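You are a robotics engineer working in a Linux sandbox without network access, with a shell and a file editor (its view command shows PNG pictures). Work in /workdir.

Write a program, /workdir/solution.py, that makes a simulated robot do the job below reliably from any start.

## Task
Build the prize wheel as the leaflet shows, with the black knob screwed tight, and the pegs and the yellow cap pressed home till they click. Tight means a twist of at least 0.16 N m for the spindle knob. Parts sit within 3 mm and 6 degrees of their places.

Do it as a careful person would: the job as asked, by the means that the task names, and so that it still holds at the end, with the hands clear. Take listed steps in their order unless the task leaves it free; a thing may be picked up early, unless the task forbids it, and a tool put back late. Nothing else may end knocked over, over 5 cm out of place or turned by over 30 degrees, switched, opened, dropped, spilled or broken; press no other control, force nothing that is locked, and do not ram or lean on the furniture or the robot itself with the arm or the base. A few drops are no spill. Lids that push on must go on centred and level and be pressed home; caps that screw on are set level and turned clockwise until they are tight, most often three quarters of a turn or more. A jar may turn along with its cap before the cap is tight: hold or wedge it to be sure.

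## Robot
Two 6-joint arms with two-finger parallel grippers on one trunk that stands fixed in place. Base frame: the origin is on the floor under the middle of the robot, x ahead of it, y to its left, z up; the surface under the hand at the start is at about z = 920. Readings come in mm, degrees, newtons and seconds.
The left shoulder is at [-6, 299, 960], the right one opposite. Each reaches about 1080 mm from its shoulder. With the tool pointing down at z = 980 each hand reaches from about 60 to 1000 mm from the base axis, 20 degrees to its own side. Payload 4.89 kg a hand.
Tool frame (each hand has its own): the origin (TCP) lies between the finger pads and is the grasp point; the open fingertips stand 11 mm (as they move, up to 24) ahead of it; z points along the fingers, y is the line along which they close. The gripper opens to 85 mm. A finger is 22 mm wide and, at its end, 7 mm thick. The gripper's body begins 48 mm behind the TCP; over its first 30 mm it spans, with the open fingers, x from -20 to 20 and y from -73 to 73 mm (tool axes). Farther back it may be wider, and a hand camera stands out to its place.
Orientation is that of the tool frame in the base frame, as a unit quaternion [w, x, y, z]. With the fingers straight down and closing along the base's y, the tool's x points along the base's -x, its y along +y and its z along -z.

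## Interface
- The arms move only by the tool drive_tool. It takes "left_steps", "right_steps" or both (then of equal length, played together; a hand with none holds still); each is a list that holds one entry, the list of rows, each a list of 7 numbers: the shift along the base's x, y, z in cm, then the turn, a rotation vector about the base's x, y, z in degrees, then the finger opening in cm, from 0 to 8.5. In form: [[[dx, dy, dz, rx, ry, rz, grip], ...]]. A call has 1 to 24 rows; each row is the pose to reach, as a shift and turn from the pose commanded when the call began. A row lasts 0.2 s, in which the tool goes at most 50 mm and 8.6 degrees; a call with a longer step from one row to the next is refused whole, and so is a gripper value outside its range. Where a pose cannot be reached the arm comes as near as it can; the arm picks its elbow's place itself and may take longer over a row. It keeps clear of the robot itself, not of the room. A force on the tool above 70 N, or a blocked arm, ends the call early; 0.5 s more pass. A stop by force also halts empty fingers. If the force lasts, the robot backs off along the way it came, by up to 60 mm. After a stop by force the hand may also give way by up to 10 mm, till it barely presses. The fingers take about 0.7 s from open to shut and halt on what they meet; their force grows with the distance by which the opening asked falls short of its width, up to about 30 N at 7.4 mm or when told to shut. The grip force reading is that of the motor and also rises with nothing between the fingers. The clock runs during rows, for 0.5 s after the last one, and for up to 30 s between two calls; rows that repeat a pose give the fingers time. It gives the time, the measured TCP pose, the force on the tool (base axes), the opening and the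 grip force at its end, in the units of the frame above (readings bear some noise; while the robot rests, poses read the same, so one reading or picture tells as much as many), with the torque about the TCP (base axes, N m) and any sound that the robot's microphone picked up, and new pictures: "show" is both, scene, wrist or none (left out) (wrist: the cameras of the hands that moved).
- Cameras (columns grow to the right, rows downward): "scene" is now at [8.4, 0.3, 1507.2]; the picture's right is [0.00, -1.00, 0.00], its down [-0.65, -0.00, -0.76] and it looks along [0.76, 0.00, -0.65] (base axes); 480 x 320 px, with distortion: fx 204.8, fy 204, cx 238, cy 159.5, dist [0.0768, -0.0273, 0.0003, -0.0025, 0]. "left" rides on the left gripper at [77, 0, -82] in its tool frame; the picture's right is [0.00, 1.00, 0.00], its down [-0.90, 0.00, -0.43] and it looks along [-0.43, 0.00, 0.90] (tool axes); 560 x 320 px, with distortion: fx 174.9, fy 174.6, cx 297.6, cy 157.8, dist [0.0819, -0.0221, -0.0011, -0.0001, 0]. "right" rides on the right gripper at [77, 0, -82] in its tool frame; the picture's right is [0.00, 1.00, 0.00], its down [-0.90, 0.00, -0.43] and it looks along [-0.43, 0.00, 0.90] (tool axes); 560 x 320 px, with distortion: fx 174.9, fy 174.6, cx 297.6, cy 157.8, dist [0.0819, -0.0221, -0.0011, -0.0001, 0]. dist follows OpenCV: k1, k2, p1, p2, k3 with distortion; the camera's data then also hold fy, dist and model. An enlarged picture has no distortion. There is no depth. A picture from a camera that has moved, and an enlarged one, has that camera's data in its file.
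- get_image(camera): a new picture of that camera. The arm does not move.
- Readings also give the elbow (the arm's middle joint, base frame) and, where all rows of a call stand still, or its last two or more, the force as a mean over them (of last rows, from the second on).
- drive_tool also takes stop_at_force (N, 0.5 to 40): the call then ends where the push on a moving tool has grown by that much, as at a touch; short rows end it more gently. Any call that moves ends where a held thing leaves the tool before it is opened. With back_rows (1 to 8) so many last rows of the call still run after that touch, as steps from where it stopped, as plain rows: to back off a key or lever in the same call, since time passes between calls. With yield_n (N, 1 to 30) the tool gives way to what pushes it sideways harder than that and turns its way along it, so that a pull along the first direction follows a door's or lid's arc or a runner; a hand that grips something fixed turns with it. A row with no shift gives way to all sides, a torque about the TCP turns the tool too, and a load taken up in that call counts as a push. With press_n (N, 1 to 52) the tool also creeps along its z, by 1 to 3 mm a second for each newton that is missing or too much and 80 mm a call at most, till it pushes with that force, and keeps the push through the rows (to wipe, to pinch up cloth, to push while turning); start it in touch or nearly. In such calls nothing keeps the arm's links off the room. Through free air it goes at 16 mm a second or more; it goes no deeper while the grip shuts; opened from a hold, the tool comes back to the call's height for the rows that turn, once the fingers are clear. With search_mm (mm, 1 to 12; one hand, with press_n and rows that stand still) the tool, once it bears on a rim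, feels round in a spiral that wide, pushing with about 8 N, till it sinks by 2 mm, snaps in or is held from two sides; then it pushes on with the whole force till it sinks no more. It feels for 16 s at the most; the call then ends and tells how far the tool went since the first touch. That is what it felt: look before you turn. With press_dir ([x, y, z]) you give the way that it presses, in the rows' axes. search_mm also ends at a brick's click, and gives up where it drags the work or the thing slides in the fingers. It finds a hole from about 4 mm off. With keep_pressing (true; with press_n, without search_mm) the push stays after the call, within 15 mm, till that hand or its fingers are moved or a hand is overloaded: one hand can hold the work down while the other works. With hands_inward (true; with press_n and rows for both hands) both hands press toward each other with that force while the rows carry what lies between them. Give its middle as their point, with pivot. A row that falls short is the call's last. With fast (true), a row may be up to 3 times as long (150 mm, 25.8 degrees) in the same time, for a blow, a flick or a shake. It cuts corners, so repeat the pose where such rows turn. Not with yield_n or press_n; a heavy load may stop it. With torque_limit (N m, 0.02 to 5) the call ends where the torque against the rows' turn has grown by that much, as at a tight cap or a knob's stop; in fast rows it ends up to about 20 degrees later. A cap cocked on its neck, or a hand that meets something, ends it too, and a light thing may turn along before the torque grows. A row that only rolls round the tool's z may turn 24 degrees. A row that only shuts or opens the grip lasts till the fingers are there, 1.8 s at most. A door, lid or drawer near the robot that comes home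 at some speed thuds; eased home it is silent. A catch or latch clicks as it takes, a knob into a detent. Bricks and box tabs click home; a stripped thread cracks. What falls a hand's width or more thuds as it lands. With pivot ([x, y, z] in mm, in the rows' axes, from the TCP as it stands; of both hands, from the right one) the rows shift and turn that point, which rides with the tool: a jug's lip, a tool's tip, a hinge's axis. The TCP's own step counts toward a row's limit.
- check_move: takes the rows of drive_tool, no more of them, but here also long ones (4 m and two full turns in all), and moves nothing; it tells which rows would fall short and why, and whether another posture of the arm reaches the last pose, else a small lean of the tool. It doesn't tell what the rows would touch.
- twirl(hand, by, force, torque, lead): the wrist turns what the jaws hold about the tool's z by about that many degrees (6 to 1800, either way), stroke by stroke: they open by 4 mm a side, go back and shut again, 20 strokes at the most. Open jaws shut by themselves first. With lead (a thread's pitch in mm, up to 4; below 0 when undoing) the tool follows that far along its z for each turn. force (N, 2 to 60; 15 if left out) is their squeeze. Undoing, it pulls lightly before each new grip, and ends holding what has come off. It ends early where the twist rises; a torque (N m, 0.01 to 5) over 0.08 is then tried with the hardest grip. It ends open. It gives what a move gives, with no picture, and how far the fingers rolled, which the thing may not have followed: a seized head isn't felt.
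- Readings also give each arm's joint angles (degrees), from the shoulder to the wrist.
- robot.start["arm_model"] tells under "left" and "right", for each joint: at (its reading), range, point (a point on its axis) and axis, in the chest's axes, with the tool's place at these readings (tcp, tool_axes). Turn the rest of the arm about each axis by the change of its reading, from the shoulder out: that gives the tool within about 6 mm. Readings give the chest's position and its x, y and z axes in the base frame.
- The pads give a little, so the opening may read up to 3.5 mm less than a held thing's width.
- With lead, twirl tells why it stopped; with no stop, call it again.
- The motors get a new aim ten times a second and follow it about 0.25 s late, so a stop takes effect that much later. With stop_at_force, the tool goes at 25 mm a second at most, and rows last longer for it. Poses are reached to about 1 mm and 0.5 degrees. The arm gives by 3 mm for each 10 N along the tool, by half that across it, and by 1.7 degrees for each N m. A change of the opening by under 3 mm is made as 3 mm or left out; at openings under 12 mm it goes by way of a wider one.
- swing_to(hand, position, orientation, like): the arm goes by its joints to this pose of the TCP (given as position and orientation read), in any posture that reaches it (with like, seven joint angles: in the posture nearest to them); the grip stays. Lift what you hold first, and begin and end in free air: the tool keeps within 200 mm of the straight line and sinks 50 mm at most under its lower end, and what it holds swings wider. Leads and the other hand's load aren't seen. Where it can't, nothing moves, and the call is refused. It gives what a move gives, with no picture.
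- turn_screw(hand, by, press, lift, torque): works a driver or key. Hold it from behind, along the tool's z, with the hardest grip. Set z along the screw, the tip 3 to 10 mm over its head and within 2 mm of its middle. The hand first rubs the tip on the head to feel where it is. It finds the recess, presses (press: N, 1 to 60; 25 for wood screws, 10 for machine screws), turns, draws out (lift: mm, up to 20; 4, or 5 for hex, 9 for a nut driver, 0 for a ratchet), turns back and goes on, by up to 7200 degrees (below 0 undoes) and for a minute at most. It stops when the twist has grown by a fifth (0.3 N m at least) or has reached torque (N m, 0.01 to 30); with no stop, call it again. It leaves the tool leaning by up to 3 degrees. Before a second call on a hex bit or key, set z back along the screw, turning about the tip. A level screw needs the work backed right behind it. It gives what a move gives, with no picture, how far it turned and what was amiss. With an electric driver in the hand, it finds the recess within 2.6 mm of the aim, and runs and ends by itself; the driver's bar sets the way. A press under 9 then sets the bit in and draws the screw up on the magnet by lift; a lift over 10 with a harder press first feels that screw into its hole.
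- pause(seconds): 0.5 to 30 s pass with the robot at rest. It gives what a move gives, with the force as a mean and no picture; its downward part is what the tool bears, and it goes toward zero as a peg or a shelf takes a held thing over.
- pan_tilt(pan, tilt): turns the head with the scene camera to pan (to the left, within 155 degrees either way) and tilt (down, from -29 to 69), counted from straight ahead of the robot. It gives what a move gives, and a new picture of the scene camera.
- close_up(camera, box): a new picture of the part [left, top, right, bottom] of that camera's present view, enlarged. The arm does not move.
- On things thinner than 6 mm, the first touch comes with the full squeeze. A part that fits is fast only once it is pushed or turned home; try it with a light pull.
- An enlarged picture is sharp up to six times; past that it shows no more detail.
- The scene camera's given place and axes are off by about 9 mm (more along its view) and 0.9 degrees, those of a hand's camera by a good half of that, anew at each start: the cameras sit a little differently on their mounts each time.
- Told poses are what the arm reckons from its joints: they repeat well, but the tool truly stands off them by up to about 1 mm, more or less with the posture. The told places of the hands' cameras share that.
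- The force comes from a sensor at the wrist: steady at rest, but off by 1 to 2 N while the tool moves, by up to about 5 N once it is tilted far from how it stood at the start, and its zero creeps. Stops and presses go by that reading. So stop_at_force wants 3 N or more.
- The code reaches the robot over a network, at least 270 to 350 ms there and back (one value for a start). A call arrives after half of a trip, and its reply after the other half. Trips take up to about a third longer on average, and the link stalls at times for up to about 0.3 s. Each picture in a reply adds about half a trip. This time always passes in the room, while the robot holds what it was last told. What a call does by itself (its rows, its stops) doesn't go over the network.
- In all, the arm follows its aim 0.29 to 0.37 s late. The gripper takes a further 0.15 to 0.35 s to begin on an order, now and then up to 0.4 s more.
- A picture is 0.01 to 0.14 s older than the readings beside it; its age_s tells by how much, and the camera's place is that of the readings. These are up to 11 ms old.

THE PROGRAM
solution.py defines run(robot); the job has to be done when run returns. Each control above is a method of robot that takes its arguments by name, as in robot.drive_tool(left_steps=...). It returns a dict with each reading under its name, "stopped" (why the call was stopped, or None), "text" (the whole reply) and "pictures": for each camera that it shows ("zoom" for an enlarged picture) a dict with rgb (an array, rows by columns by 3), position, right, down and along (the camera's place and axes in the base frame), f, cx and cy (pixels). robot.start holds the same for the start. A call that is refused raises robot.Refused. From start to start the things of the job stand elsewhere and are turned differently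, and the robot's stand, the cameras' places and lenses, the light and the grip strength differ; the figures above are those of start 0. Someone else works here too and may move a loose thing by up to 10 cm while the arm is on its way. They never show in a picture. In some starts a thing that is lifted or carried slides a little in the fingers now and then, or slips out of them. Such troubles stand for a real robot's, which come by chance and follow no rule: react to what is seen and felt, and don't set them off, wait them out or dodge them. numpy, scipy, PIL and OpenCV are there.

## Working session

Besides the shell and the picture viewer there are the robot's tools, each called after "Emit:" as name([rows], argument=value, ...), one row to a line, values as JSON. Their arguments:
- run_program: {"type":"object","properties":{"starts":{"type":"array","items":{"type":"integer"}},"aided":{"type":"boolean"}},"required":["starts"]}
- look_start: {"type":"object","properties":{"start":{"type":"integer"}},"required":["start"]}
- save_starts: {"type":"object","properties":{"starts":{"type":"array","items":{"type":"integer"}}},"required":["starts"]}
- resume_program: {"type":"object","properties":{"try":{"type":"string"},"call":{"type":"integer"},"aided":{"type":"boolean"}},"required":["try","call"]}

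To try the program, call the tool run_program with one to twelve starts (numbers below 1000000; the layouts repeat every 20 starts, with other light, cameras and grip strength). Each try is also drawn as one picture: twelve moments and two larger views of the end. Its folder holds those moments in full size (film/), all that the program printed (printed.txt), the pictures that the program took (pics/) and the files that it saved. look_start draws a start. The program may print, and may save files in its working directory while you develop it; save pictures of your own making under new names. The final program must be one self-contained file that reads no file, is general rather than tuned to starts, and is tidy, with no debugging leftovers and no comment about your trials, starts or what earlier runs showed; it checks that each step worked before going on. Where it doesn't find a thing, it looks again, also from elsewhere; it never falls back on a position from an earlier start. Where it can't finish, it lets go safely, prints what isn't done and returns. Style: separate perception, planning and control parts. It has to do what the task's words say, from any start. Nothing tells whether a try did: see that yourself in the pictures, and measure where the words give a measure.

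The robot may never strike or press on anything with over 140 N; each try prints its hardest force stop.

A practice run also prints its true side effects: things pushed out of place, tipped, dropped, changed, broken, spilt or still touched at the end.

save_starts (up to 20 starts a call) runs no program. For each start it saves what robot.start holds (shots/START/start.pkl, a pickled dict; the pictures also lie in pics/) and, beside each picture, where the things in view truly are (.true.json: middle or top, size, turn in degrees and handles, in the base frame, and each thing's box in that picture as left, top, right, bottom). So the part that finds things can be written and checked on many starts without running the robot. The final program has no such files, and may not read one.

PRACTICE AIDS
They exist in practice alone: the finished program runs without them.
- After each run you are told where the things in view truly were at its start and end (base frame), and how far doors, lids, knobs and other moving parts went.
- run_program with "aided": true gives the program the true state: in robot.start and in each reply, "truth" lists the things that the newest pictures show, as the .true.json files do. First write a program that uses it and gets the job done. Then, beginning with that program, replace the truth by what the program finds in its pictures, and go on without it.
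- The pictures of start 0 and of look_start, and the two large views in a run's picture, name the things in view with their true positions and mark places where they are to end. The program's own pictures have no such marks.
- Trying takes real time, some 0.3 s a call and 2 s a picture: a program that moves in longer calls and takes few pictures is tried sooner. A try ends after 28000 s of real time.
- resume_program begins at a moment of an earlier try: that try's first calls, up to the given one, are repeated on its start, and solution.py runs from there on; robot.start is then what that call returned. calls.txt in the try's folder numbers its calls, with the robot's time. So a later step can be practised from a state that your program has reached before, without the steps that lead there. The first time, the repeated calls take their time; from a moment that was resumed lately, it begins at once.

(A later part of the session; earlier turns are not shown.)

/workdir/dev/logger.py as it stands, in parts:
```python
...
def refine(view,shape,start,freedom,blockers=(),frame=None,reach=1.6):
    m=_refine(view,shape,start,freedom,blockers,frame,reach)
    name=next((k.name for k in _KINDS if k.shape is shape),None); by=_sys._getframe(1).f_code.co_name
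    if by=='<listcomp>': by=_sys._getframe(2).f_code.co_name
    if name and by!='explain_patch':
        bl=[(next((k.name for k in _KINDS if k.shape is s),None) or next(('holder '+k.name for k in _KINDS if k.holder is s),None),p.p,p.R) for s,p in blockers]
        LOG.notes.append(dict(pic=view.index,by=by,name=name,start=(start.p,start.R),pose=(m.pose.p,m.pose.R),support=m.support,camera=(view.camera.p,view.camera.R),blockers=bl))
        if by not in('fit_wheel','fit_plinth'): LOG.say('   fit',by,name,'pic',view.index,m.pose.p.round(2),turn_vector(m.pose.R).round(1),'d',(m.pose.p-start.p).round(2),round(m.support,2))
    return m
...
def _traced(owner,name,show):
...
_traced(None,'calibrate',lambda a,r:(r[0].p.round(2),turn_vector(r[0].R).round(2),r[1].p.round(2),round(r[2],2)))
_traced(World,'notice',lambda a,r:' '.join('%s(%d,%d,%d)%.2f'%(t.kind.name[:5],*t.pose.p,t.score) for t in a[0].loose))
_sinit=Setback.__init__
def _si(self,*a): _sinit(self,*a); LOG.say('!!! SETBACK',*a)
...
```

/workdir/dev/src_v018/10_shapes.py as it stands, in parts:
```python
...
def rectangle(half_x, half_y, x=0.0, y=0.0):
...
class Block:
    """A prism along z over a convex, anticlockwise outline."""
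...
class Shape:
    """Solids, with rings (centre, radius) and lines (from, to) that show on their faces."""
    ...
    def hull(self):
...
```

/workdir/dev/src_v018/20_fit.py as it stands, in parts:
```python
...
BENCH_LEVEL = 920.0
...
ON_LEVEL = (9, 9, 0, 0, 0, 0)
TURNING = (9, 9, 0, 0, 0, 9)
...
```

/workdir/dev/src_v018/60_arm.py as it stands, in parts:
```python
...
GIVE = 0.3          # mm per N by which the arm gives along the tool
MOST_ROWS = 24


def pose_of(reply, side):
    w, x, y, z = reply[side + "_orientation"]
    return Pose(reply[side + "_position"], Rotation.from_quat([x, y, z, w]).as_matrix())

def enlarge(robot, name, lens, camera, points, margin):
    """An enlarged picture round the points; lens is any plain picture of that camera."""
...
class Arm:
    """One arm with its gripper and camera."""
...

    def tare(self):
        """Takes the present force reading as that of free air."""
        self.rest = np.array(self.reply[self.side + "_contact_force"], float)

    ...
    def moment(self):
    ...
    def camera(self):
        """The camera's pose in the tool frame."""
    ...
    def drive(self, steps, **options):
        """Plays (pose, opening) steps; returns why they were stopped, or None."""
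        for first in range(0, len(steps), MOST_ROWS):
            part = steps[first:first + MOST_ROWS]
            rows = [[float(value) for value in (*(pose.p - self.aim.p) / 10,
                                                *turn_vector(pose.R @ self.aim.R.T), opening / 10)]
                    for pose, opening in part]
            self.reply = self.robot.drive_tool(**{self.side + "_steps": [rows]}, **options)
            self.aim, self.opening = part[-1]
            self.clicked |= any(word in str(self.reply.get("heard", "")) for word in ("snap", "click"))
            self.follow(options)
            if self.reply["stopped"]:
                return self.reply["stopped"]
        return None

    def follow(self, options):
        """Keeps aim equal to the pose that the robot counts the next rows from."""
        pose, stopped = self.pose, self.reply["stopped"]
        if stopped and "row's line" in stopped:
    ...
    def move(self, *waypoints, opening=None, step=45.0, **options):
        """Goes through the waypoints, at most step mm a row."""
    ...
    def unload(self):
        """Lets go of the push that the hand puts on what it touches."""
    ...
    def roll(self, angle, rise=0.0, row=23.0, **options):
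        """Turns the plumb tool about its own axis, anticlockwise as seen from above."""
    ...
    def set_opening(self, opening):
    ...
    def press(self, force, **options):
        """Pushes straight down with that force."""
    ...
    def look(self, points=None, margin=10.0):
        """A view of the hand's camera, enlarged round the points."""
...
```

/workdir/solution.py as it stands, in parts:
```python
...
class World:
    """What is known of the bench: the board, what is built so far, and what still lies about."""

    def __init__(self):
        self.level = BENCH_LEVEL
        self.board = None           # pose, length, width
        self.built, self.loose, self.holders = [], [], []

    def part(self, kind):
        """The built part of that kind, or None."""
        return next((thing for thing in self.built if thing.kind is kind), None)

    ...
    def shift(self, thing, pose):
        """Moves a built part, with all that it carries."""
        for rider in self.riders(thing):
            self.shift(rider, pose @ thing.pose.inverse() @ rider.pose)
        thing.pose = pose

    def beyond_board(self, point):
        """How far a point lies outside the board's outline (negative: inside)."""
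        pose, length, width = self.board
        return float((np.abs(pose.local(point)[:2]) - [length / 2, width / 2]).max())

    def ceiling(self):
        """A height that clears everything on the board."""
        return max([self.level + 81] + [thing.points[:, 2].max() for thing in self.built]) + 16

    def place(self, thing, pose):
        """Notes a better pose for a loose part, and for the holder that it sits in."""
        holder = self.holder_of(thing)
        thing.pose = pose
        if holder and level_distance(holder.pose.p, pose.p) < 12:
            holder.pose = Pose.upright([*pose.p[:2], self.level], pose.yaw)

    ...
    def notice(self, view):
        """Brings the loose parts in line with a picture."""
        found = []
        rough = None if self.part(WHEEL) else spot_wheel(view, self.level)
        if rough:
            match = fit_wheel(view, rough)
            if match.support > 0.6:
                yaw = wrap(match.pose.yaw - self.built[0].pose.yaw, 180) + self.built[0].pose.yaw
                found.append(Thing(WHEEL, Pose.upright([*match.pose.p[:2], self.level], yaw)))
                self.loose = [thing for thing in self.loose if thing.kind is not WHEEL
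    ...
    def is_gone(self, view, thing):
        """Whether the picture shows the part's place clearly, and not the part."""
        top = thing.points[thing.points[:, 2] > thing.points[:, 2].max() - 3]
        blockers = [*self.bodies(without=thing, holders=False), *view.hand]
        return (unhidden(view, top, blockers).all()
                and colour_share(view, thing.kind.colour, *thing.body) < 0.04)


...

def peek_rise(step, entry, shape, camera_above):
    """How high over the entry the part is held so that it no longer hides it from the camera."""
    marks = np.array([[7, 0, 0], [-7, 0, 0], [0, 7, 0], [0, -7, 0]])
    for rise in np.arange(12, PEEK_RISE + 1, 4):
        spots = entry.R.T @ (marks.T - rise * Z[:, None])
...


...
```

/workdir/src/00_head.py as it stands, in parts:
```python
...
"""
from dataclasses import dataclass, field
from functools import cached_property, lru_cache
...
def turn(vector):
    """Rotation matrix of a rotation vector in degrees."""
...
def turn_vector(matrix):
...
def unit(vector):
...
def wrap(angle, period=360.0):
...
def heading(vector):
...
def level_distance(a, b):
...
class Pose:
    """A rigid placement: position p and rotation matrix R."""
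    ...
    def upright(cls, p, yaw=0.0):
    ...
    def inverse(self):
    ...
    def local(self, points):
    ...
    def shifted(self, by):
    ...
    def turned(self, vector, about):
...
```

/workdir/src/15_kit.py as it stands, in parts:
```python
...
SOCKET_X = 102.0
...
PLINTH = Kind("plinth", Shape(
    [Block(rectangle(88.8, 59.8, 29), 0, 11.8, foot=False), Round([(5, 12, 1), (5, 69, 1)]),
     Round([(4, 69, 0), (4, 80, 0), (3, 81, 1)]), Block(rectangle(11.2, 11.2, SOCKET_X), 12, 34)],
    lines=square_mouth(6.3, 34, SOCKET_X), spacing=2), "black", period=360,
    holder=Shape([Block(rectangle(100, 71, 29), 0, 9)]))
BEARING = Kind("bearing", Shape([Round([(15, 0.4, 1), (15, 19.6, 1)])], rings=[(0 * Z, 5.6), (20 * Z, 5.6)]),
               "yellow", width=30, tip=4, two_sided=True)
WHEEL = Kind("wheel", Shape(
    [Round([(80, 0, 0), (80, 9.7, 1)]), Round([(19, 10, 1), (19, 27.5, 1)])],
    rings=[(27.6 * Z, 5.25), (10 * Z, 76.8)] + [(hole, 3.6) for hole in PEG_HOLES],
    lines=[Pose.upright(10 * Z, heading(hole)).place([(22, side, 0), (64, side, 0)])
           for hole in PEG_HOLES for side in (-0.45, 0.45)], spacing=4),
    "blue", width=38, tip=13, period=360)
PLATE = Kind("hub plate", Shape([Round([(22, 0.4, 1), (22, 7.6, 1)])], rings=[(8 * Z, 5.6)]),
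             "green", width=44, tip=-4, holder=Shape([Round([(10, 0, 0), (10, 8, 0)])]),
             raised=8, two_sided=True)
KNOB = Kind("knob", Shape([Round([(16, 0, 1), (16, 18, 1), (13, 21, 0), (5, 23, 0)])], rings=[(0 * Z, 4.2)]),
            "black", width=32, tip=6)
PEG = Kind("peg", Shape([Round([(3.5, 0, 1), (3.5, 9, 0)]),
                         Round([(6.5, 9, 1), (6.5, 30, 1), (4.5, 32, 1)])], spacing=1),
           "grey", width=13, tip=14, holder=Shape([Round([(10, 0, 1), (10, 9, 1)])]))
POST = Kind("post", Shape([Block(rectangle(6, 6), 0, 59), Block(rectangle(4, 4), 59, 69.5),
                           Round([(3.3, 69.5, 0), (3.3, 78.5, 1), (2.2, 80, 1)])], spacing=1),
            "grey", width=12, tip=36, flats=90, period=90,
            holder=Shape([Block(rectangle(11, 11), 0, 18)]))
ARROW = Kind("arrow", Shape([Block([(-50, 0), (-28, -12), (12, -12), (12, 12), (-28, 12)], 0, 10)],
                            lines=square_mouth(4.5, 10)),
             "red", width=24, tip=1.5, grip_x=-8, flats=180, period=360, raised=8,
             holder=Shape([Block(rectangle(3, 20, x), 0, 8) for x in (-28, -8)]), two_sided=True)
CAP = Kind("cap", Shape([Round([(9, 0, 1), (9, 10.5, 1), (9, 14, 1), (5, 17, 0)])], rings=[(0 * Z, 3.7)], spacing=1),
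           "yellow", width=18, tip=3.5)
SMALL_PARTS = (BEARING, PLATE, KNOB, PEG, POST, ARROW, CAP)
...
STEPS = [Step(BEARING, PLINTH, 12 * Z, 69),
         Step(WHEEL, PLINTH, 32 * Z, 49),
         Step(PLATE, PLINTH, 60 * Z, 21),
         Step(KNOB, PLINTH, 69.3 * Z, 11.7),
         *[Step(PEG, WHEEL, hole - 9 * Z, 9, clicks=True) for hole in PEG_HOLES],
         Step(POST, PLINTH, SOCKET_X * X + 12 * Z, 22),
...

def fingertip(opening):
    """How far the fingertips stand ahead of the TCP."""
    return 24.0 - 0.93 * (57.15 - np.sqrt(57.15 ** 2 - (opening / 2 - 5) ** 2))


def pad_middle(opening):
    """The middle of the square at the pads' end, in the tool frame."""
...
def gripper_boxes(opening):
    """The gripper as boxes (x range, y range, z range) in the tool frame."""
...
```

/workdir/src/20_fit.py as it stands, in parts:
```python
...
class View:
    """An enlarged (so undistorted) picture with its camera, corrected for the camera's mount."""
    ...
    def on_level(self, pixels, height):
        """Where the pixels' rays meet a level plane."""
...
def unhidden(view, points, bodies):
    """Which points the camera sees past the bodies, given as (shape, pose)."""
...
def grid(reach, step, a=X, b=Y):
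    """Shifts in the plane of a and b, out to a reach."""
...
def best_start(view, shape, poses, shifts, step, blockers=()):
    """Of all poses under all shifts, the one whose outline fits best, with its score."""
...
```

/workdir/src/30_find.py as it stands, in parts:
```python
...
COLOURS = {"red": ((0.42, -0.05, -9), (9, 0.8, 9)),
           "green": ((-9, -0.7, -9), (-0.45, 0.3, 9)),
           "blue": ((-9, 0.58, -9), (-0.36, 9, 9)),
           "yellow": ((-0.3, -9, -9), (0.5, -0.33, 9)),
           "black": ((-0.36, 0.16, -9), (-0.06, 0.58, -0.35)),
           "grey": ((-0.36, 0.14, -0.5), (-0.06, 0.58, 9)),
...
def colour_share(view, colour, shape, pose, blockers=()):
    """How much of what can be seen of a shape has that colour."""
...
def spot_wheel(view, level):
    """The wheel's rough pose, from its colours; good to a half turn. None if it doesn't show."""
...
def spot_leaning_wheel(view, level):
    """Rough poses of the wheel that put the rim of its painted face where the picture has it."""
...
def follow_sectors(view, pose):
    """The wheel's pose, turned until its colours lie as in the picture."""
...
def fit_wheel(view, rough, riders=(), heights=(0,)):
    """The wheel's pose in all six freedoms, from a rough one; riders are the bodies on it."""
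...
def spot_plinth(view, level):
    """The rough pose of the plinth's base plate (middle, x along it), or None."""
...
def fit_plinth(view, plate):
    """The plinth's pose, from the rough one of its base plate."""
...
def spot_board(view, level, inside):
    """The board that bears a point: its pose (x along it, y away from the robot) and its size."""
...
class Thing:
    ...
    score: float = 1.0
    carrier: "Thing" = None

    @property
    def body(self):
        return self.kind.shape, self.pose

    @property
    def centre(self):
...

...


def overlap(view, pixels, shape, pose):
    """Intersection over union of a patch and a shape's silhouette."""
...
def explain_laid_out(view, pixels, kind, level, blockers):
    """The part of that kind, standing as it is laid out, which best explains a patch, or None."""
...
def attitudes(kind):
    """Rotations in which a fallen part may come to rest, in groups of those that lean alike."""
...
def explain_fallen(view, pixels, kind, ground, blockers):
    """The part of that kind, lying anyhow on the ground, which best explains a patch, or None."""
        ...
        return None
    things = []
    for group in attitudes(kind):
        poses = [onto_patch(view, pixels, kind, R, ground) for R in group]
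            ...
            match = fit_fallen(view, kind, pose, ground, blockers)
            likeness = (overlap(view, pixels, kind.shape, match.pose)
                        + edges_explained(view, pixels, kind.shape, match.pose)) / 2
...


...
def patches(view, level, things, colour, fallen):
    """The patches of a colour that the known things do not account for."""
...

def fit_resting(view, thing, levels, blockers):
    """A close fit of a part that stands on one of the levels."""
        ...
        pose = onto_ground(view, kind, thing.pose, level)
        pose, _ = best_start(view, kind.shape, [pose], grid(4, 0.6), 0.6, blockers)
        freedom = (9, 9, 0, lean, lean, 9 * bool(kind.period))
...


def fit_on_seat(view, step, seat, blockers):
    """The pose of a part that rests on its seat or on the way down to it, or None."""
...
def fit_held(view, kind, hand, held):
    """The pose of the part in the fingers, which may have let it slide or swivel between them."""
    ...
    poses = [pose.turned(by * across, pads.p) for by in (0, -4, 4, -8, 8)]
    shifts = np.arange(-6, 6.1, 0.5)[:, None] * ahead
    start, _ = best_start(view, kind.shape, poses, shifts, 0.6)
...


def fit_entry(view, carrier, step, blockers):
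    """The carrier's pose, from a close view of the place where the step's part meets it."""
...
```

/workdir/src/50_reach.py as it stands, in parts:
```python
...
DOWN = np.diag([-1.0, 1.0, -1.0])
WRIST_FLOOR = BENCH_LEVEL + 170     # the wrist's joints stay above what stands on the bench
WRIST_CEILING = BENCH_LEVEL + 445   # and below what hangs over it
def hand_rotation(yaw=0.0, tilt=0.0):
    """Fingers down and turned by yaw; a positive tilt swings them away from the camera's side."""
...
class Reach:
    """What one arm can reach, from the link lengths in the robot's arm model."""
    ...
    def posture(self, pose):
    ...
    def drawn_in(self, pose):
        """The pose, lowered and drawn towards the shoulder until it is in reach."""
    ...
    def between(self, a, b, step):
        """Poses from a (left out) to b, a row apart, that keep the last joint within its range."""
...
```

View /workdir/a.png

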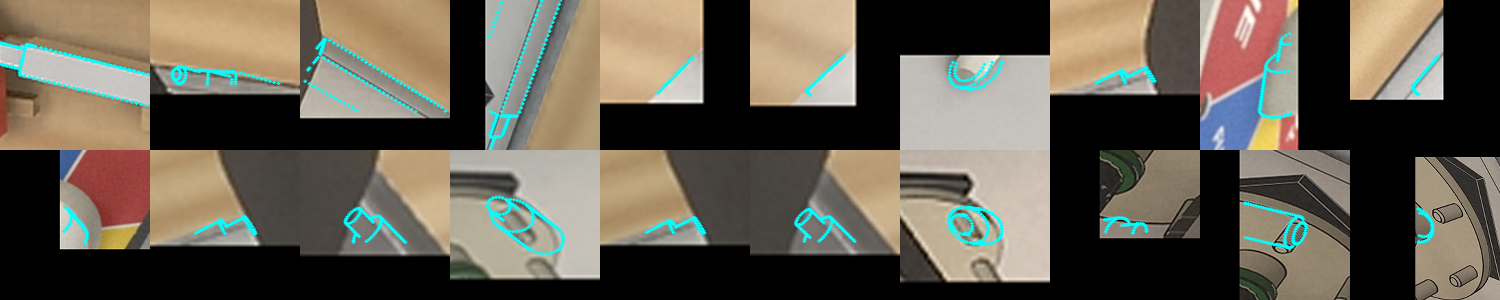

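```bash
cd /workdir && cat > src/40_world.py <<'E'


class World:
    """What is known of the bench: the board, what is built so far, and what still lies about."""

    def __init__(self):
        self.level = BENCH_LEVEL
        self.board = None           # pose, length, width
        self.built, self.loose, self.holders = [], [], []
        self.strays = set()         # the kinds that may lie anywhere and any way up

    def part(self, kind):
        """The built part of that kind, or None."""
        return next((thing for thing in self.built if thing.kind is kind), None)

    def holder_of(self, thing):
        return next((holder for holder in self.holders if holder.kind is thing.kind
                     and level_distance(holder.pose.p, thing.pose.p) < 8), None)

    def riders(self, carrier):
        return [thing for thing in self.built if thing.carrier is carrier]

    def bodies(self, without=None):
        return [thing.body for thing in self.built + self.loose if thing is not without]

    def obstacles(self, thing=None):
        """What a hand that takes the part keeps clear of, with what may stand round the board."""
        pose, length, width = self.board
        fences = [Block(rectangle(200, width, way * (length / 2 + 250)), -20, 70) for way in (-1, 1)]
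        fences.append(Block(rectangle(length, 200, 0, width / 2 + 270), -20, 400))
        own = thing and self.holder_of(thing)
        holders = [(holder.kind.holder, holder.pose) for holder in self.holders if holder is not own]
        return self.bodies(thing) + holders + [(Shape([fence]), pose) for fence in fences]

    def ceiling(self):
        """A height that clears everything on the board."""
        tops = [thing.points[:, 2].max() for thing in self.built + self.loose]
        return max([self.level + PLINTH.height, *tops]) + 16

    def beyond_board(self, point):
        """How far a point lies outside the board's outline (negative: inside)."""
        pose, length, width = self.board
        return float((np.abs(pose.local(point)[:2]) - [length / 2, width / 2]).max())

    def before_board(self, point):
        """Whether a point lies on the bare strip of bench between the board and the robot."""
        pose, length, width = self.board
        x, y, _ = pose.local(point)
        return abs(x) < length / 2 and -250 < y + width / 2 < 0

    def faces(self):
        """The level faces that a part can lie on, from the top down: (height, test of a point)."""
        def face(thing):
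            plate = thing.kind.shape.solids[0]
            return (thing.pose.p[2] + plate.hull[:, 2].max(),
                    lambda point: plate.distance(thing.pose.local(point) * [1, 1, 0] + 5 * Z) < 0)

        faces = [face(thing) for thing in self.built + self.loose
                 if thing.kind in (WHEEL, PLINTH) and thing.pose.lean < 8]
        faces.append((self.level, lambda point: self.beyond_board(point) < 0))
        faces.append((self.level - BOARD_THICKNESS, lambda point: True))
        return sorted(faces, key=lambda entry: -entry[0])

    def ground(self, thing):
        """The height of the face under a part."""
        return next((height for height, covers in self.faces()
                     if height < thing.centre[2] - 1 and covers(thing.centre)), thing.pose.p[2])

    def ground_seen(self, view, pixel):
        """The height of the face on which a part at that pixel would lie."""
        return next(height for height, covers in self.faces()
                    if covers(view.on_level(pixel, height + 7)))

    def shift(self, thing, pose):
        """Moves a built part, with all that it carries."""
        for rider in self.riders(thing):
            self.shift(rider, pose @ thing.pose.inverse() @ rider.pose)
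        thing.pose = pose

    def place(self, thing, pose):
        """Notes a better pose for a loose part, and for the holder that it sits in."""
        holder = self.holder_of(thing) if thing.kind not in self.strays else None
        thing.pose = pose
        if holder and level_distance(holder.pose.p, pose.p) < 12:
            holder.pose = Pose.upright([*pose.p[:2], self.level], pose.yaw)

    def add(self, thing):
        kind = thing.kind
        if (kind.holder and kind not in self.strays and not self.holder_of(thing)
                and sum(holder.kind is kind for holder in self.holders) < in_kit(kind)):
            self.holders.append(Thing(kind, Pose.upright([*thing.pose.p[:2], self.level],
                                                         thing.pose.yaw)))
        self.loose.append(thing)

    def see_wheel(self, view):
        """The loose wheel as a picture shows it, or None."""
        roughs = [spot_wheel(view, self.level)]
        if WHEEL in self.strays:
            roughs += spot_leaning_wheel(view, self.level)
            roughs += [thing.pose for thing in self.loose if thing.kind is WHEEL]
        matches = [fit_wheel(view, rough) for rough in roughs if rough]
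        best = max(matches, key=lambda match: match.support, default=None)
        if not best or best.support < 0.6:
            return None
        pose = best.pose
        if WHEEL not in self.strays or (pose.lean < 2 and abs(pose.p[2] - self.level) < 3):
            pose = Pose.upright([*pose.p[:2], self.level], pose.yaw)
        if abs(wrap(pose.yaw - self.built[0].pose.yaw)) > 90:
            pose = pose @ Pose.upright(0 * Z, 180)
        return Thing(WHEEL, pose)

    def explain(self, view, pixels, kinds, blockers):
        """The small part of one of the kinds that a patch shows, or None."""
        spot = view.on_level(pixels.mean(0), self.level + 15)
        on_board = self.beyond_board(spot) < 25
        things = [explain_laid_out(view, pixels, kind, self.level, blockers)
                  for kind in kinds if on_board]
        things = [thing for thing in things if thing and thing.score > 0.43
                  and (thing.kind not in self.strays or self.holder_of(thing))]
        if not things and (on_board or self.before_board(spot)):
            ground = self.ground_seen(view, pixels.mean(0))
            things = [explain_fallen(view, pixels, kind, ground, blockers)
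                      for kind in kinds if kind in self.strays]
            things = [thing for thing in things if thing and thing.score > 0.4
                      and unhidden(view, thing.points, view.hand).mean() > 0.75]
        return max(things, key=lambda thing: thing.score, default=None)

    def see_small_parts(self, view, known):
        """The small parts that a picture shows, beside the known things or on them."""
        wanted = {step.kind for step in STEPS[len(self.built) - 1:]}
        blockers, things, distinct = [thing.body for thing in known], [], []
        for colour in COLOURS:
            kinds = [kind for kind in SMALL_PARTS if kind.colour == colour and kind in wanted]
            fallen = any(kind in self.strays for kind in kinds)
            for pixels in patches(view, self.level, known, colour, fallen) if kinds else ():
                things.append(self.explain(view, pixels, kinds, blockers))
        for thing in sorted(filter(None, things), key=lambda thing: -thing.score):
            if all(level_distance(thing.centre, other.centre) > 12 for other in distinct):
                distinct.append(thing)
        return distinct

    def see_parts(self, view):
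        """The loose parts that a picture shows."""
        wheel = None if self.part(WHEEL) else self.see_wheel(view)
        found = [wheel] if wheel else []
        for old in self.loose:
            if old.set_down and old.kind is not WHEEL:
                match = fit_resting(view, old, [self.level], self.bodies(old), reach=9)
                if match.support > 0.5:
                    found.append(Thing(old.kind, match.pose, set_down=True))
        unseen_wheel = [] if wheel else [thing for thing in self.loose if thing.kind is WHEEL]
        return found + self.see_small_parts(view, self.built + found + unseen_wheel)

    def notice(self, view):
        """Brings the loose parts in line with a picture."""
        found, unseen = self.see_parts(view), []
        for old in list(self.loose):
            new = next((thing for thing in found if thing.kind is old.kind
                        and level_distance(thing.centre, old.centre) < 10), None)
            if new:
                found.remove(new)
                self.place(old, new.pose)
                old.score, old.set_down = new.score, new.set_down
            elif self.is_gone(view, old):
                self.loose.remove(old)
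            else:
                unseen.append(old)
        for thing in found:
            self.add(thing)
        for old in unseen:
            if self.is_surplus(old):
                self.loose.remove(old)

    def is_surplus(self, thing):
        """Whether the kit's parts of its kind have all been seen about as clearly elsewhere."""
        others = [other for other in self.loose + self.built
                  if other.kind is thing.kind and other is not thing]
        if thing.kind in self.strays:
            others = [other for other in others if other.score > min(thing.score - 0.1, 0.6)]
        return len(others) >= in_kit(thing.kind)

    def is_gone(self, view, thing):
        """Whether the picture shows the part's place clearly, and not the part."""
        top = thing.points[thing.points[:, 2] > thing.points[:, 2].max() - 3]
        return (unhidden(view, top, [*self.bodies(thing), *view.hand]).all()
                and colour_share(view, thing.kind.colour, *thing.body) < 0.04)
E
cat > src/55_plan.py <<'E'


PEEK_RISE = 70.0        # how far above its carrier a part is held for a look, at the most
LEAST_ROOM = 1.0
TILTS = range(-60, 41, 10)      # at which the gripper's body stays off the ground


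@lru_cache(maxsize=None)
def gripper_points(opening):
    """Points over the gripper's faces, in the tool frame."""
    clouds = []
    for box in gripper_boxes(opening):
        spacing = 4 if box[2][1] > -20 else 8 if box[2][1] > -90 else 14
        ticks = [np.linspace(low, high, 2 + int((high - low) / spacing)) for low, high in box]
        points = np.stack(np.meshgrid(*ticks), -1).reshape(-1, 3)
        clouds.append(points[np.isclose(points[:, :, None], box).any((1, 2))])
    return np.vstack(clouds)


def room(hand, opening, bodies):
    """The least gap between the gripper and the bodies as it comes down to a pose, up to 10 mm."""
    points, least = hand.place(gripper_points(round(opening))), 10.0
    for shape, pose in bodies:
        low, high = pose.place(shape.hull).min(0) - 10, pose.place(shape.hull).max(0) + 10
        near = points[(points[:, :2] > low[:2]).all(1) & (points < high).all(1)]
        if len(near):
            least = min(least, shape.distance(pose.local(np.vstack([near, near + 20 * Z]))).min())
    return least


@dataclass
class Grip:
    """How a hand takes a part: turned by yaw and tilted against it, and opened so far before.

    A direct grip takes the part to its seat; any other only to a free spot, to set it right.
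    """
    side: str
    yaw: float
    tilt: float
    opening: float
    direct: bool

    def hand(self, thing, ground):
        kind, angle = thing.kind, np.radians(self.tilt)
        R = squared(thing).R @ hand_rotation(self.yaw, self.tilt)
        reach_down = 11 * (abs(np.cos(angle)) + abs(np.sin(angle)))
        height = kind.tip + reach_down
        if thing.pose.lean > 45 and kind is not WHEEL:
            height = max(kind.height / 2, 2 + reach_down)
        hand = Pose(thing.pose.place([kind.grip_x, 0, height]) - R @ pad_middle(kind.width), R)
        points = gripper_points(round(kind.width))
        gaps = hand.place(points)[:, 2] - ground - np.where(points[:, 2] > -20, 1.5, 8)
        return hand.shifted(max(-gaps.min(), 0) * Z)


def squared(thing):
    """A part's pose, spun about its own axis as its shape allows so that its y lies level."""
    pose, step = thing.pose, thing.kind.flats or 1
    if pose.lean < 2 or thing.kind is ARROW:
        return pose
    spin = -heading(pose.R[2, :2] * [-1, 1])
    return pose @ Pose.upright(0 * Z, step * round(spin / step))


def stands(thing):
    return thing.pose.lean < 3.5


def bite(thing, hand):
    """The length (mm) over which the pads would touch a part."""
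    x, _, z = hand.local(thing.pose.place(thing.kind.spine)).T
    tip = fingertip(thing.kind.width)
    return int(((np.abs(x) < 11) & (z < tip) & (z > tip - 36)).sum())


def between_pads(kind, held):
    """A part's pose in the tool frame once the pads have centred and squared it."""
    axis = held.R[:, 2]
    held = held.turned(np.degrees(np.cross(axis, axis * [1, 0, 1])), pad_middle(kind.width))
    if kind.flats:
        held = held.turned(wrap(heading(held.R[1, [1, 0]] * [1, -1]), 90) * held.R[:, 2], held.p)
    return held.shifted(-held.p[1] * Y)


def look_rise(kind):
    """How far above its grip the hand looks at a part."""
    return max(45.0, kind.height - kind.tip + 20)


def strain(reach, hand, rise):
    """A cost for working at a pose and up to rise above it; infinite if it is out of reach."""
    down, up = reach.posture(hand), reach.posture(hand.shifted(rise * Z))
    spare = min(down.spare, up.spare)
    if spare < 12 or abs(down.roll) > reach.roll_limit or down.low < WRIST_FLOOR:
        return np.inf
    return (0.008 * abs(down.roll) + 0.05 * max(45 - spare, 0)
            + 0.05 * max(up.high - WRIST_CEILING, 0) + 0.004 * level_distance(hand.p, reach.base))


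def crowding(hand, opening, bodies):
    gap = room(hand, opening, bodies)
    return np.inf if gap < LEAST_ROOM else 0.8 * max(6 - gap, 0)


def cheapest(options, extra):
    """Of (cost, option) pairs the one that costs least with extra(option), which is slow, added."""
    best = (np.inf, None)
    for cost, option in sorted(options, key=lambda entry: entry[0]):
        if cost >= best[0]:
            break
        best = min(best, (cost + extra(option), option), key=lambda entry: entry[0])
    return best


def seat_pose(world, step, spin=0.0):
    carrier = world.part(step.carrier).pose
    return Pose.upright(carrier.place(step.seat), carrier.yaw + spin)


def plan_spin(world, step, reach, held):
    """How to turn the held part against its carrier, so that the hand can seat it: cost, spin."""
    kind, bodies = step.kind, world.obstacles()
    hands = {spin: seat_pose(world, step, spin) @ held.inverse()
             for spin in np.arange(0, 360, kind.period or 15)}
    rise = max(step.depth + 0.6 * PEEK_RISE, world.ceiling() - seat_pose(world, step).p[2])
    return cheapest([(strain(reach, hand, rise), spin) for spin, hand in hands.items()],
                    lambda spin: crowding(hands[spin], kind.width + 10, bodies))


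def direct_grips(thing):
    """Yaws and tilts against a standing part, with their costs."""
    tilts = (0,) if thing.kind is KNOB else range(-30, 31, 10)
    yaws = np.arange(0, 360, thing.kind.flats or 15)
    return [(yaw, tilt, 0.12 * abs(tilt)) for yaw, tilt in product(yaws, tilts) if stands(thing)]


def righting_grips(thing):
    """Yaws and tilts against a part in any pose, with their costs.

    They let the hand stand it up; one that is upside down they only lay on its side.
    """
    tilts = TILTS if thing.pose.lean < 135 else (120, 130, -140, -150)
    found, R = [], squared(thing).R
    for yaw, tilt in product(np.arange(0, 360, thing.kind.flats or 15), tilts):
        hand = R @ hand_rotation(yaw, tilt)
        slant = np.degrees(np.arcsin(abs(hand[2, 1])))
        off_plumb = np.degrees(np.arccos(np.clip(-hand[2, 2], -1, 1)))
        if slant < 25 and off_plumb < 62:
            found.append((yaw, tilt, 9 + 0.1 * slant + (off_plumb ** 2 + wrap(tilt, 180) ** 2) / 900))
    return found


def plan_grip(world, step, thing, reaches, surcharge):
    """The best grip for a part: cost, grip. surcharge(grip) adds to the cost."""
    kind, bodies, ground = thing.kind, world.obstacles(thing), world.ground(thing)
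    seatings = {}

    def extra(grip):
        hand, reach = grip.hand(thing, ground), reaches[grip.side]
        cost = strain(reach, hand, look_rise(kind) + 25) if bite(thing, hand) >= 4 else np.inf
        if cost < np.inf:
            cost += crowding(hand, grip.opening, bodies) + 0.4 * max(8 - bite(thing, hand), 0)
        if cost == np.inf or not grip.direct:
            return cost
        key = (grip.side, grip.tilt, grip.yaw if kind.period else 0)
        if key not in seatings:
            seatings[key] = plan_spin(world, step, reach, hand.inverse() @ thing.pose)[0]
        return cost + seatings[key]

    for direct, ways in ((True, direct_grips), (False, righting_grips)):
        options = []
        for side, (yaw, tilt, cost), gap in product(reaches, ways(thing), (7.0, 3.5)):
            grip = Grip(side, yaw, tilt, kind.width + 2 * gap, direct)
            options.append((cost + 0.5 * (7 - gap) + surcharge(grip), grip))
        cost, grip = cheapest(options, extra)
        if grip:
            break
    return cost, grip


def free_spots(world, radius):
    """Spots on the board with room for a part of that radius, and the room to spare round it."""
    board, length, width = world.board
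    outlines = [cv2.convexHull(np.float32(pose.place(shape.hull)[:, :2]))
                for shape, pose in world.obstacles()]
    for x, y in product(*(np.arange(-half, half, 20) for half in (length / 2, width / 2))):
        spot = np.r_[board.place([x, y, 0])[:2], world.level]
        gaps = [-cv2.pointPolygonTest(outline, tuple(spot[:2]), True) for outline in outlines]
        spare = min(*gaps, -world.beyond_board(spot)) - radius
        if spare > 6:
            yield spot, spare


def plan_rest(world, reach, held, near):
    """A hand pose that sets the held part down on a free spot, upright if it can: cost, pose."""
    axis = held.pose.R[:, 2]
    tilt = heading([-axis[2], -axis[0]])
    if abs(tilt) > 85:
        tilt -= 90 * np.sign(tilt)
    radius = np.linalg.norm(held.kind.shape.hull[:, :2], axis=1).max()
    options, plinth = [], world.built[0].pose.p
    for spot, spare in free_spots(world, radius):
        cost = 0.1 * max(50 - spare, 0) + 0.008 * (level_distance(spot, near)
                                                   + level_distance(spot, plinth))
        for yaw in range(0, 360, 30):
            R = hand_rotation(yaw, tilt)
            foot = np.r_[(R @ held.centre)[:2], (held.points @ R.T)[:, 2].min()]
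            options.append((cost, Pose(spot - foot, R)))
    bodies = world.obstacles()

    def extra(hand):
        cost = strain(reach, hand, 100)
        return cost + crowding(hand, held.kind.width + 14, bodies) if cost < np.inf else cost

    return cheapest(options, extra)


def route(reach, start, goal, ceiling, load):
    """Waypoints up, across and down that keep the load (tool frame) over the ceiling."""
    if level_distance(start.p, goal.p) < 8 and np.linalg.norm(turn_vector(goal.R @ start.R.T)) < 8:
        return [goal]
    turning = reach.between(Pose(goal.p, start.R), goal, 1.0)
    lowest = min((load @ pose.R.T)[:, 2].min() for pose in (start, *turning))
    up, over = (reach.drawn_in(pose.shifted(max(ceiling - lowest - pose.p[2], 0) * Z))
                for pose in (start, goal))
    return [up, up, over, over, goal]


def vantage(reach, camera, target, distance, yaw=0.0, tilt=0.0, aim=(-0.2, 0.0)):
    """A hand pose from which its camera sees the target that far off, in a direction of the tool."""
    R = hand_rotation(reach.heading(Pose(target, DOWN)) + yaw, tilt)
    return reach.drawn_in(Pose(target - R @ (distance * unit(np.array([*aim, 1])) + camera.p), R))


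def peek_rise(step, entry, camera):
    """How high over the entry the part is held so that it no longer hides it from the camera."""
    marks = 7 * np.array([X, -X, Y, -Y])
    for rise in np.arange(12, PEEK_RISE + 1, 4):
        spots = (marks - rise * Z) @ entry.R
        rays = spots[:, None] + np.linspace(0, 1, 80)[:, None] * (camera - spots)[:, None]
        if step.kind.shape.distance(rays).min() > 0.5:
            return rise
    return 25.0
E
python - <<'E'
def sub(f,a,b,n=1):
    s=open(f).read(); assert a in s,(f,a); open(f,'w').write(s.replace(a,b,n))
sub('src/15_kit.py','''

def fingertip(opening):''','''

def in_kit(kind):
    return sum(step.kind is kind for step in STEPS)


def fingertip(opening):''')
f='src/30_find.py'
sub(f,'''    carrier: "Thing" = None
''','''    carrier: "Thing" = None     # what it is built on
    set_down: bool = False      # whether it stands where a hand has put it
''')
sub(f,"def fit_resting(view, thing, levels, blockers):","def fit_resting(view, thing, levels, blockers, reach=4):")
sub(f,"pose, _ = best_start(view, kind.shape, [pose], grid(4, 0.6), 0.6, blockers)","pose, _ = best_start(view, kind.shape, [pose], grid(reach, 0.6), 0.6, blockers)")
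sub(f,"shifts = np.arange(-6, 6.1, 0.5)[:, None] * ahead","shifts = np.arange(-9, 9.1, 0.5)[:, None] * ahead")
sub(f,'''    things = []
    for group in attitudes(kind):''','''    things = []
    for group in attitudes(kind):''')
sub(f,'''            likeness = (overlap(view, pixels, kind.shape, match.pose)''','''            if kind.two_sided and match.pose.lean > 90:
                match.pose = match.pose @ Pose(kind.height * Z, turn(180 * X))
            likeness = (overlap(view, pixels, kind.shape, match.pose)''')
E
cat > src/70_job.py <<'E'


# ======================================================================================
# The job
# ======================================================================================

OPEN = 85.0
PITCH = 1.25            # of the spindle's thread
TIGHT = 0.25            # N m to which the knob is screwed, well over the 0.16 asked for
CALIBRATION_VIEWS = [dict(distance=225, aim=(-0.3, 0)),
                     dict(distance=225, yaw=-70, aim=(-0.3, 0.3)),
                     dict(distance=245, tilt=28, aim=(-0.05, 0)),
                     dict(distance=225, yaw=70, aim=(-0.3, -0.3))]


def around(point, reach):
    return point + reach * np.array([X + Y, X - Y, Y - X, -X - Y])


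class Mover:
    """Moves one arm at a time over the board, and watches what it holds."""

    def __init__(self, robot):
        self.robot, self.world = robot, World()
        self.arms = {side: Arm(robot, side) for side in ("left", "right")}
        self.arm = self.arms["left"]    # the one at work; the other is parked
        self.holding = None             # the part in the fingers, with its pose in the tool frame
        self.held_width = 0.0
        self.held_at = None             # where it was last known to be in them
        self.lost_at = None             # about where a part has left them unasked

    def travel(self, goal, opening=None):
        """Takes the working hand to a pose, over everything on the board."""
        arm = self.arm
        load = gripper_points(round(arm.width))
        if self.holding:
            load = np.vstack([load, self.holding.points])
        stopped = arm.move(*route(arm.reach, arm.aim, goal, self.world.ceiling(), load),
                           opening=opening, step=30.0 if self.holding else 45.0)
        self.check_hold()
        if stopped:
            raise Setback("the hand was stopped on its way")

    def look_from(self, target, distance, **how):
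        self.travel(vantage(self.arm.reach, self.arm.camera, target, distance, **how), OPEN)

    def park(self):
        base = self.arm.reach.base
        self.travel(Pose(base + [385, 150 * np.sign(base[1]), 160], DOWN), OPEN)

    def check_hold(self):
        arm, held = self.arm, self.holding
        if not held:
            return
        if arm.let_slip or abs(arm.width - self.held_width) > 2.5:
            arm.set_opening(0.0)
            self.held_width = arm.width
            if arm.width > 0.6 * held.kind.width:
                raise Setback(f"the {held.kind.name} has shifted in the fingers")
            self.give_up_hold((self.held_at + arm.pose.p) / 2)
            raise Setback(f"the {held.kind.name} has slipped out of the fingers")
        self.held_at = arm.pose.p

    def give_up_hold(self, near):
        """Lets go of a part whose place is not known for sure."""
        self.world.strays.add(self.holding.kind)
        self.lost_at = np.r_[near[:2], self.world.level]
        self.let_go()

    def let_go(self):
        """Opens the fingers a little, and lifts them clear."""
        self.arm.set_opening(min(self.arm.width + 11, OPEN))
        self.holding = None
        self.lift_clear()

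    def lift_clear(self):
        arm = self.arm
        lowest = arm.aim.place(gripper_points(round(arm.width)))[:, 2].min()
        rise = max(self.world.ceiling() + 15 - lowest, 0)
        arm.move(arm.aim.shifted(min(rise, 30) * Z), arm.reach.drawn_in(arm.aim.shifted(rise * Z)),
                 step=20.0)

    def lift(self, height):
        """Raises the held part, but never by force."""
        arm, kind = self.arm, self.holding.kind
        arm.unload()
        stuck = height > 0 and arm.move(arm.aim.shifted(height * Z), step=5.0, stop_at_force=10.0)
        self.check_hold()
        if stuck:
            arm.unload()
            self.give_up_hold(arm.pose.p)
            raise Setback(f"the {kind.name} is stuck")

    def lower(self, height, step):
        """Lowers the hand by a height, until it touches; returns whether it did."""
        touched = height > 0 and self.arm.move(self.arm.aim.shifted(-height * Z), step=step,
                                               stop_at_force=6.0)
        self.check_hold()
        return bool(touched)

    def push(self, force, **options):
        self.arm.press(force, **options)
        self.check_hold()


class Finder(Mover):
    """Finds the kit and its parts with the cameras."""

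    def __init__(self, robot):
        super().__init__(robot)
        self.levels = {}            # the board's height as each calibrated hand measures it
        self.oriented = False       # whether the working hand has its own measure of the plinth
        self.surveys = Counter()    # how often each stretch of the bench was looked over

    def use(self, side):
        """Puts that arm to work, with its camera calibrated and its own measure of the plinth."""
        if self.arm.side != side:
            self.park()
            self.arm, self.oriented = self.arms[side], False
        if side not in self.levels:
            self.calibrate()
        self.world.level = self.levels[side]
        if self.world.built and not self.oriented:
            plinth = self.world.built[0]
            self.world.shift(plinth, Pose([*plinth.pose.p[:2], self.world.level], plinth.pose.R))
            self.look_from(plinth.pose.place(25 * X + 30 * Z), 250)
            self.inspect()
        self.oriented = True

    def usable_sides(self):
        """A camera can only be calibrated while the wheel is level and its place is known."""
        wheel_astray = WHEEL in self.world.strays and not self.world.part(WHEEL)
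        return [side for side in self.arms if side in self.levels or not wheel_astray]

    def nearest_side(self, point):
        return min(self.usable_sides(),
                   key=lambda side: level_distance(self.arms[side].reach.base, point))

    def scan_bench(self):
        """A view of the head's camera in which the wheel and the plinth show."""
        for pan, tilt, reach in ((0, 38, 560), (0, 40, 900), (25, 38, 560), (-25, 38, 560)):
            lens = self.robot.pan_tilt(pan=pan, tilt=tilt)["pictures"]["scene"]
            ahead = turn(pan * Z) @ (750 * X) + BENCH_LEVEL * Z
            view = View(enlarge(self.robot, "scene", lens, View(lens).told,
                                ahead + reach * np.array([Y, -Y]), 60))
            if spot_wheel(view, BENCH_LEVEL) and spot_plinth(view, BENCH_LEVEL):
                return view
        raise Setback("the kit is not to be seen")

    def find_kit(self):
        world = self.world
        for self.arm in self.arms.values():
            self.park()
        scene = self.scan_bench()
        world.loose = [Thing(WHEEL, spot_wheel(scene, BENCH_LEVEL))]
        self.arm = self.arms[self.nearest_side(world.loose[0].pose.p)]
        self.use(self.arm.side)
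        rough = spot_plinth(scene, world.level)
        for yaw in (0, 60, -60):
            self.look_from(rough.p, 260, yaw=yaw)
            view = self.arm.look(around(rough.p, 110), 15)
            plate = spot_plinth(view, world.level)
            match = plate and fit_plinth(view, plate)
            if match and match.support > 0.6:
                break
        else:
            raise Setback("the plinth is not to be seen")
        board, length, width = spot_board(scene, world.level, rough.p)
        world.board = (board.shifted(plate.p - rough.p), length, width)
        world.built = [Thing(PLINTH, match.pose)]
        world.holders = [Thing(PLINTH, match.pose)]

    def calibrate(self):
        """Measures how the working hand's camera sits on its mount, by four views of the wheel."""
        arm, world = self.arm, self.world
        wheel = next((thing for thing in world.built + world.loose if thing.kind is WHEEL), None)
        if not wheel:
            raise Setback("the wheel is not to be seen")
        riders = [thing.body for thing in world.riders(wheel)]
        if wheel in world.loose:
            self.look_from(wheel.pose.p, 295, aim=(-0.3, 0))
            view = arm.look(around(wheel.pose.p, 170))
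            rough = spot_wheel(view, world.level)
            if not rough:
                raise Setback("the wheel is not to be seen")
            pose = fit_wheel(view, rough, heights=range(-10, 41, 8)).pose
            wheel.pose, world.level = Pose.upright(pose.p, pose.yaw), pose.p[2]
        views, matches = [], []
        for how in CALIBRATION_VIEWS:
            self.look_from(wheel.pose.place(10 * Z), **how)
            views.append(arm.look(wheel.points, 14))
            matches.append(fit_wheel(views[-1], wheel.pose, riders, (-8, -4, 0, 4, 8)))
            if matches[-1].support < 0.55:
                raise Setback("the wheel is not where it was")
        mount, pose, disagreement = calibrate(views, matches, wheel.pose)
        if disagreement > 1.0:
            raise Setback("the views of the wheel disagree")
        arm.mount = mount
        self.levels[arm.side] = pose.p[2] - (wheel.pose.p[2] - world.level)
        if wheel in world.loose:
            wheel.pose = Pose.upright(pose.p, pose.yaw)

    def survey(self, spot, **how):
        self.look_from(spot, 275, aim=(-0.3, 0), **how)
        self.world.notice(self.arm.look(around(spot, 150), 10))

    def search(self, kind):
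        """Looks the bench over, from ever other places, until a part of that kind is known."""
        world = self.world
        board, length, width = world.board
        halves = [(way * length / 4, 0) for way in (-1, 1)]
        thirds = [(way * length / 3, 0) for way in (-1, 0, 1)]
        before = [(x, -width / 2 - 90) for x, _ in thirds]
        for places, yaw in ((halves, 0), (thirds, 150), (before, 0), (thirds, -75), (thirds, 75)):
            spots = {place: board.place([*place, 0]) for place in places}
            for place in sorted(places, key=lambda place: (
                    self.surveys[place], level_distance(spots[place], self.arm.aim.p))):
                if any(thing.kind is kind for thing in world.loose):
                    return
                self.use(self.nearest_side(spots[place]))
                self.survey(spots[place], yaw=yaw)
                self.surveys[place] += 1
            if not any(thing.kind is kind for thing in world.loose):
                world.strays.add(kind)
        if not any(thing.kind is kind for thing in world.loose):
            raise Setback(f"no {kind.name} is to be seen")

    def inspect(self):
        """Looks at what is built, and follows the plinth and the wheel; returns the view."""
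        world = self.world
        plinth, wheel = world.built[0], world.part(WHEEL)
        view = self.arm.look(np.vstack([thing.points for thing in world.built]), 5)
        match = refine(view, *plinth.body, TURNING, world.bodies(plinth), reach=3)
        if match.support > 0.6:
            world.shift(plinth, match.pose)
        if wheel:
            pose = follow_sectors(view, wheel.pose)
            for reach in (3.0, 1.6):
                match = refine(view, WHEEL.shape, pose, TURNING, world.bodies(wheel), reach=reach)
                pose = match.pose
            if match.support > 0.6:
                world.shift(wheel, pose)
        return view

    def measure(self, thing):
        """Takes a close look at a loose part, and notes its exact pose."""
        world, kind = self.world, thing.kind
        view = self.arm.look(thing.points, 6)
        holder = world.holder_of(thing)
        if kind in world.strays and not (thing.set_down or holder and stands(thing)):
            alike = [other for other in world.see_parts(view) if other.kind is kind
                     and level_distance(other.centre, thing.centre) < 15]
            pose = alike[0].pose if alike else None
        else:
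            blockers = world.bodies(thing) + ([(kind.holder, holder.pose)] if holder else [])
            match = fit_resting(view, thing, {world.level, world.level + kind.raised}, blockers)
            pose = match.pose if match.support > 0.5 else None
        if not pose:
            world.loose.remove(thing)
            raise Setback(f"the {kind.name} is not where it was")
        world.place(thing, pose)


class Fetcher(Finder):
    """Takes parts up, and sets right those that have fallen or shifted."""

    def __init__(self, robot):
        super().__init__(robot)
        self.failed = []            # the grips that have failed in the present step

    def plan(self, step, thing, sides):
        def surcharge(grip):
            alike = sum(other.side == grip.side and abs(wrap(other.yaw - grip.yaw, 180)) < 20
                        for other in self.failed)
            return 3.0 * alike + 1.5 * (grip.side != self.arm.side)

        reaches = {side: self.arms[side].reach for side in sides}
        return plan_grip(self.world, step, thing, reaches, surcharge)[1]

    def choose(self, step):
        """The part to take for a step, and the grip."""
        world = self.world
        self.search(step.kind)
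        things = sorted((thing for thing in world.loose if thing.kind is step.kind),
                        key=lambda thing: (thing.score < 0.5, not thing.set_down,
                                           level_distance(thing.centre, world.built[0].pose.p)))
        for thing in things:
            grip = self.plan(step, thing, self.usable_sides())
            if grip:
                return thing, grip
        self.use(self.nearest_side(things[0].centre))
        return things[0], Grip(self.arm.side, 0, 0, OPEN, False)

    def approach(self, step):
        """Brings the open hand over a part and measures that from there; returns part and grip."""
        world, kind = self.world, step.kind
        thing, grip = self.choose(step)
        for _ in range(5):
            self.use(grip.side)
            if grip.direct:
                hand = grip.hand(thing, world.ground(thing))
                self.travel(hand.shifted(look_rise(kind) * Z), grip.opening)
            else:
                self.look_at(thing)
            expected = thing.centre
            world.notice(self.arm.look(around(thing.centre, 70), 15))
            if thing in world.loose and level_distance(thing.centre, expected) < 15:
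                break
            thing, grip = self.choose(step)
        self.measure(thing)
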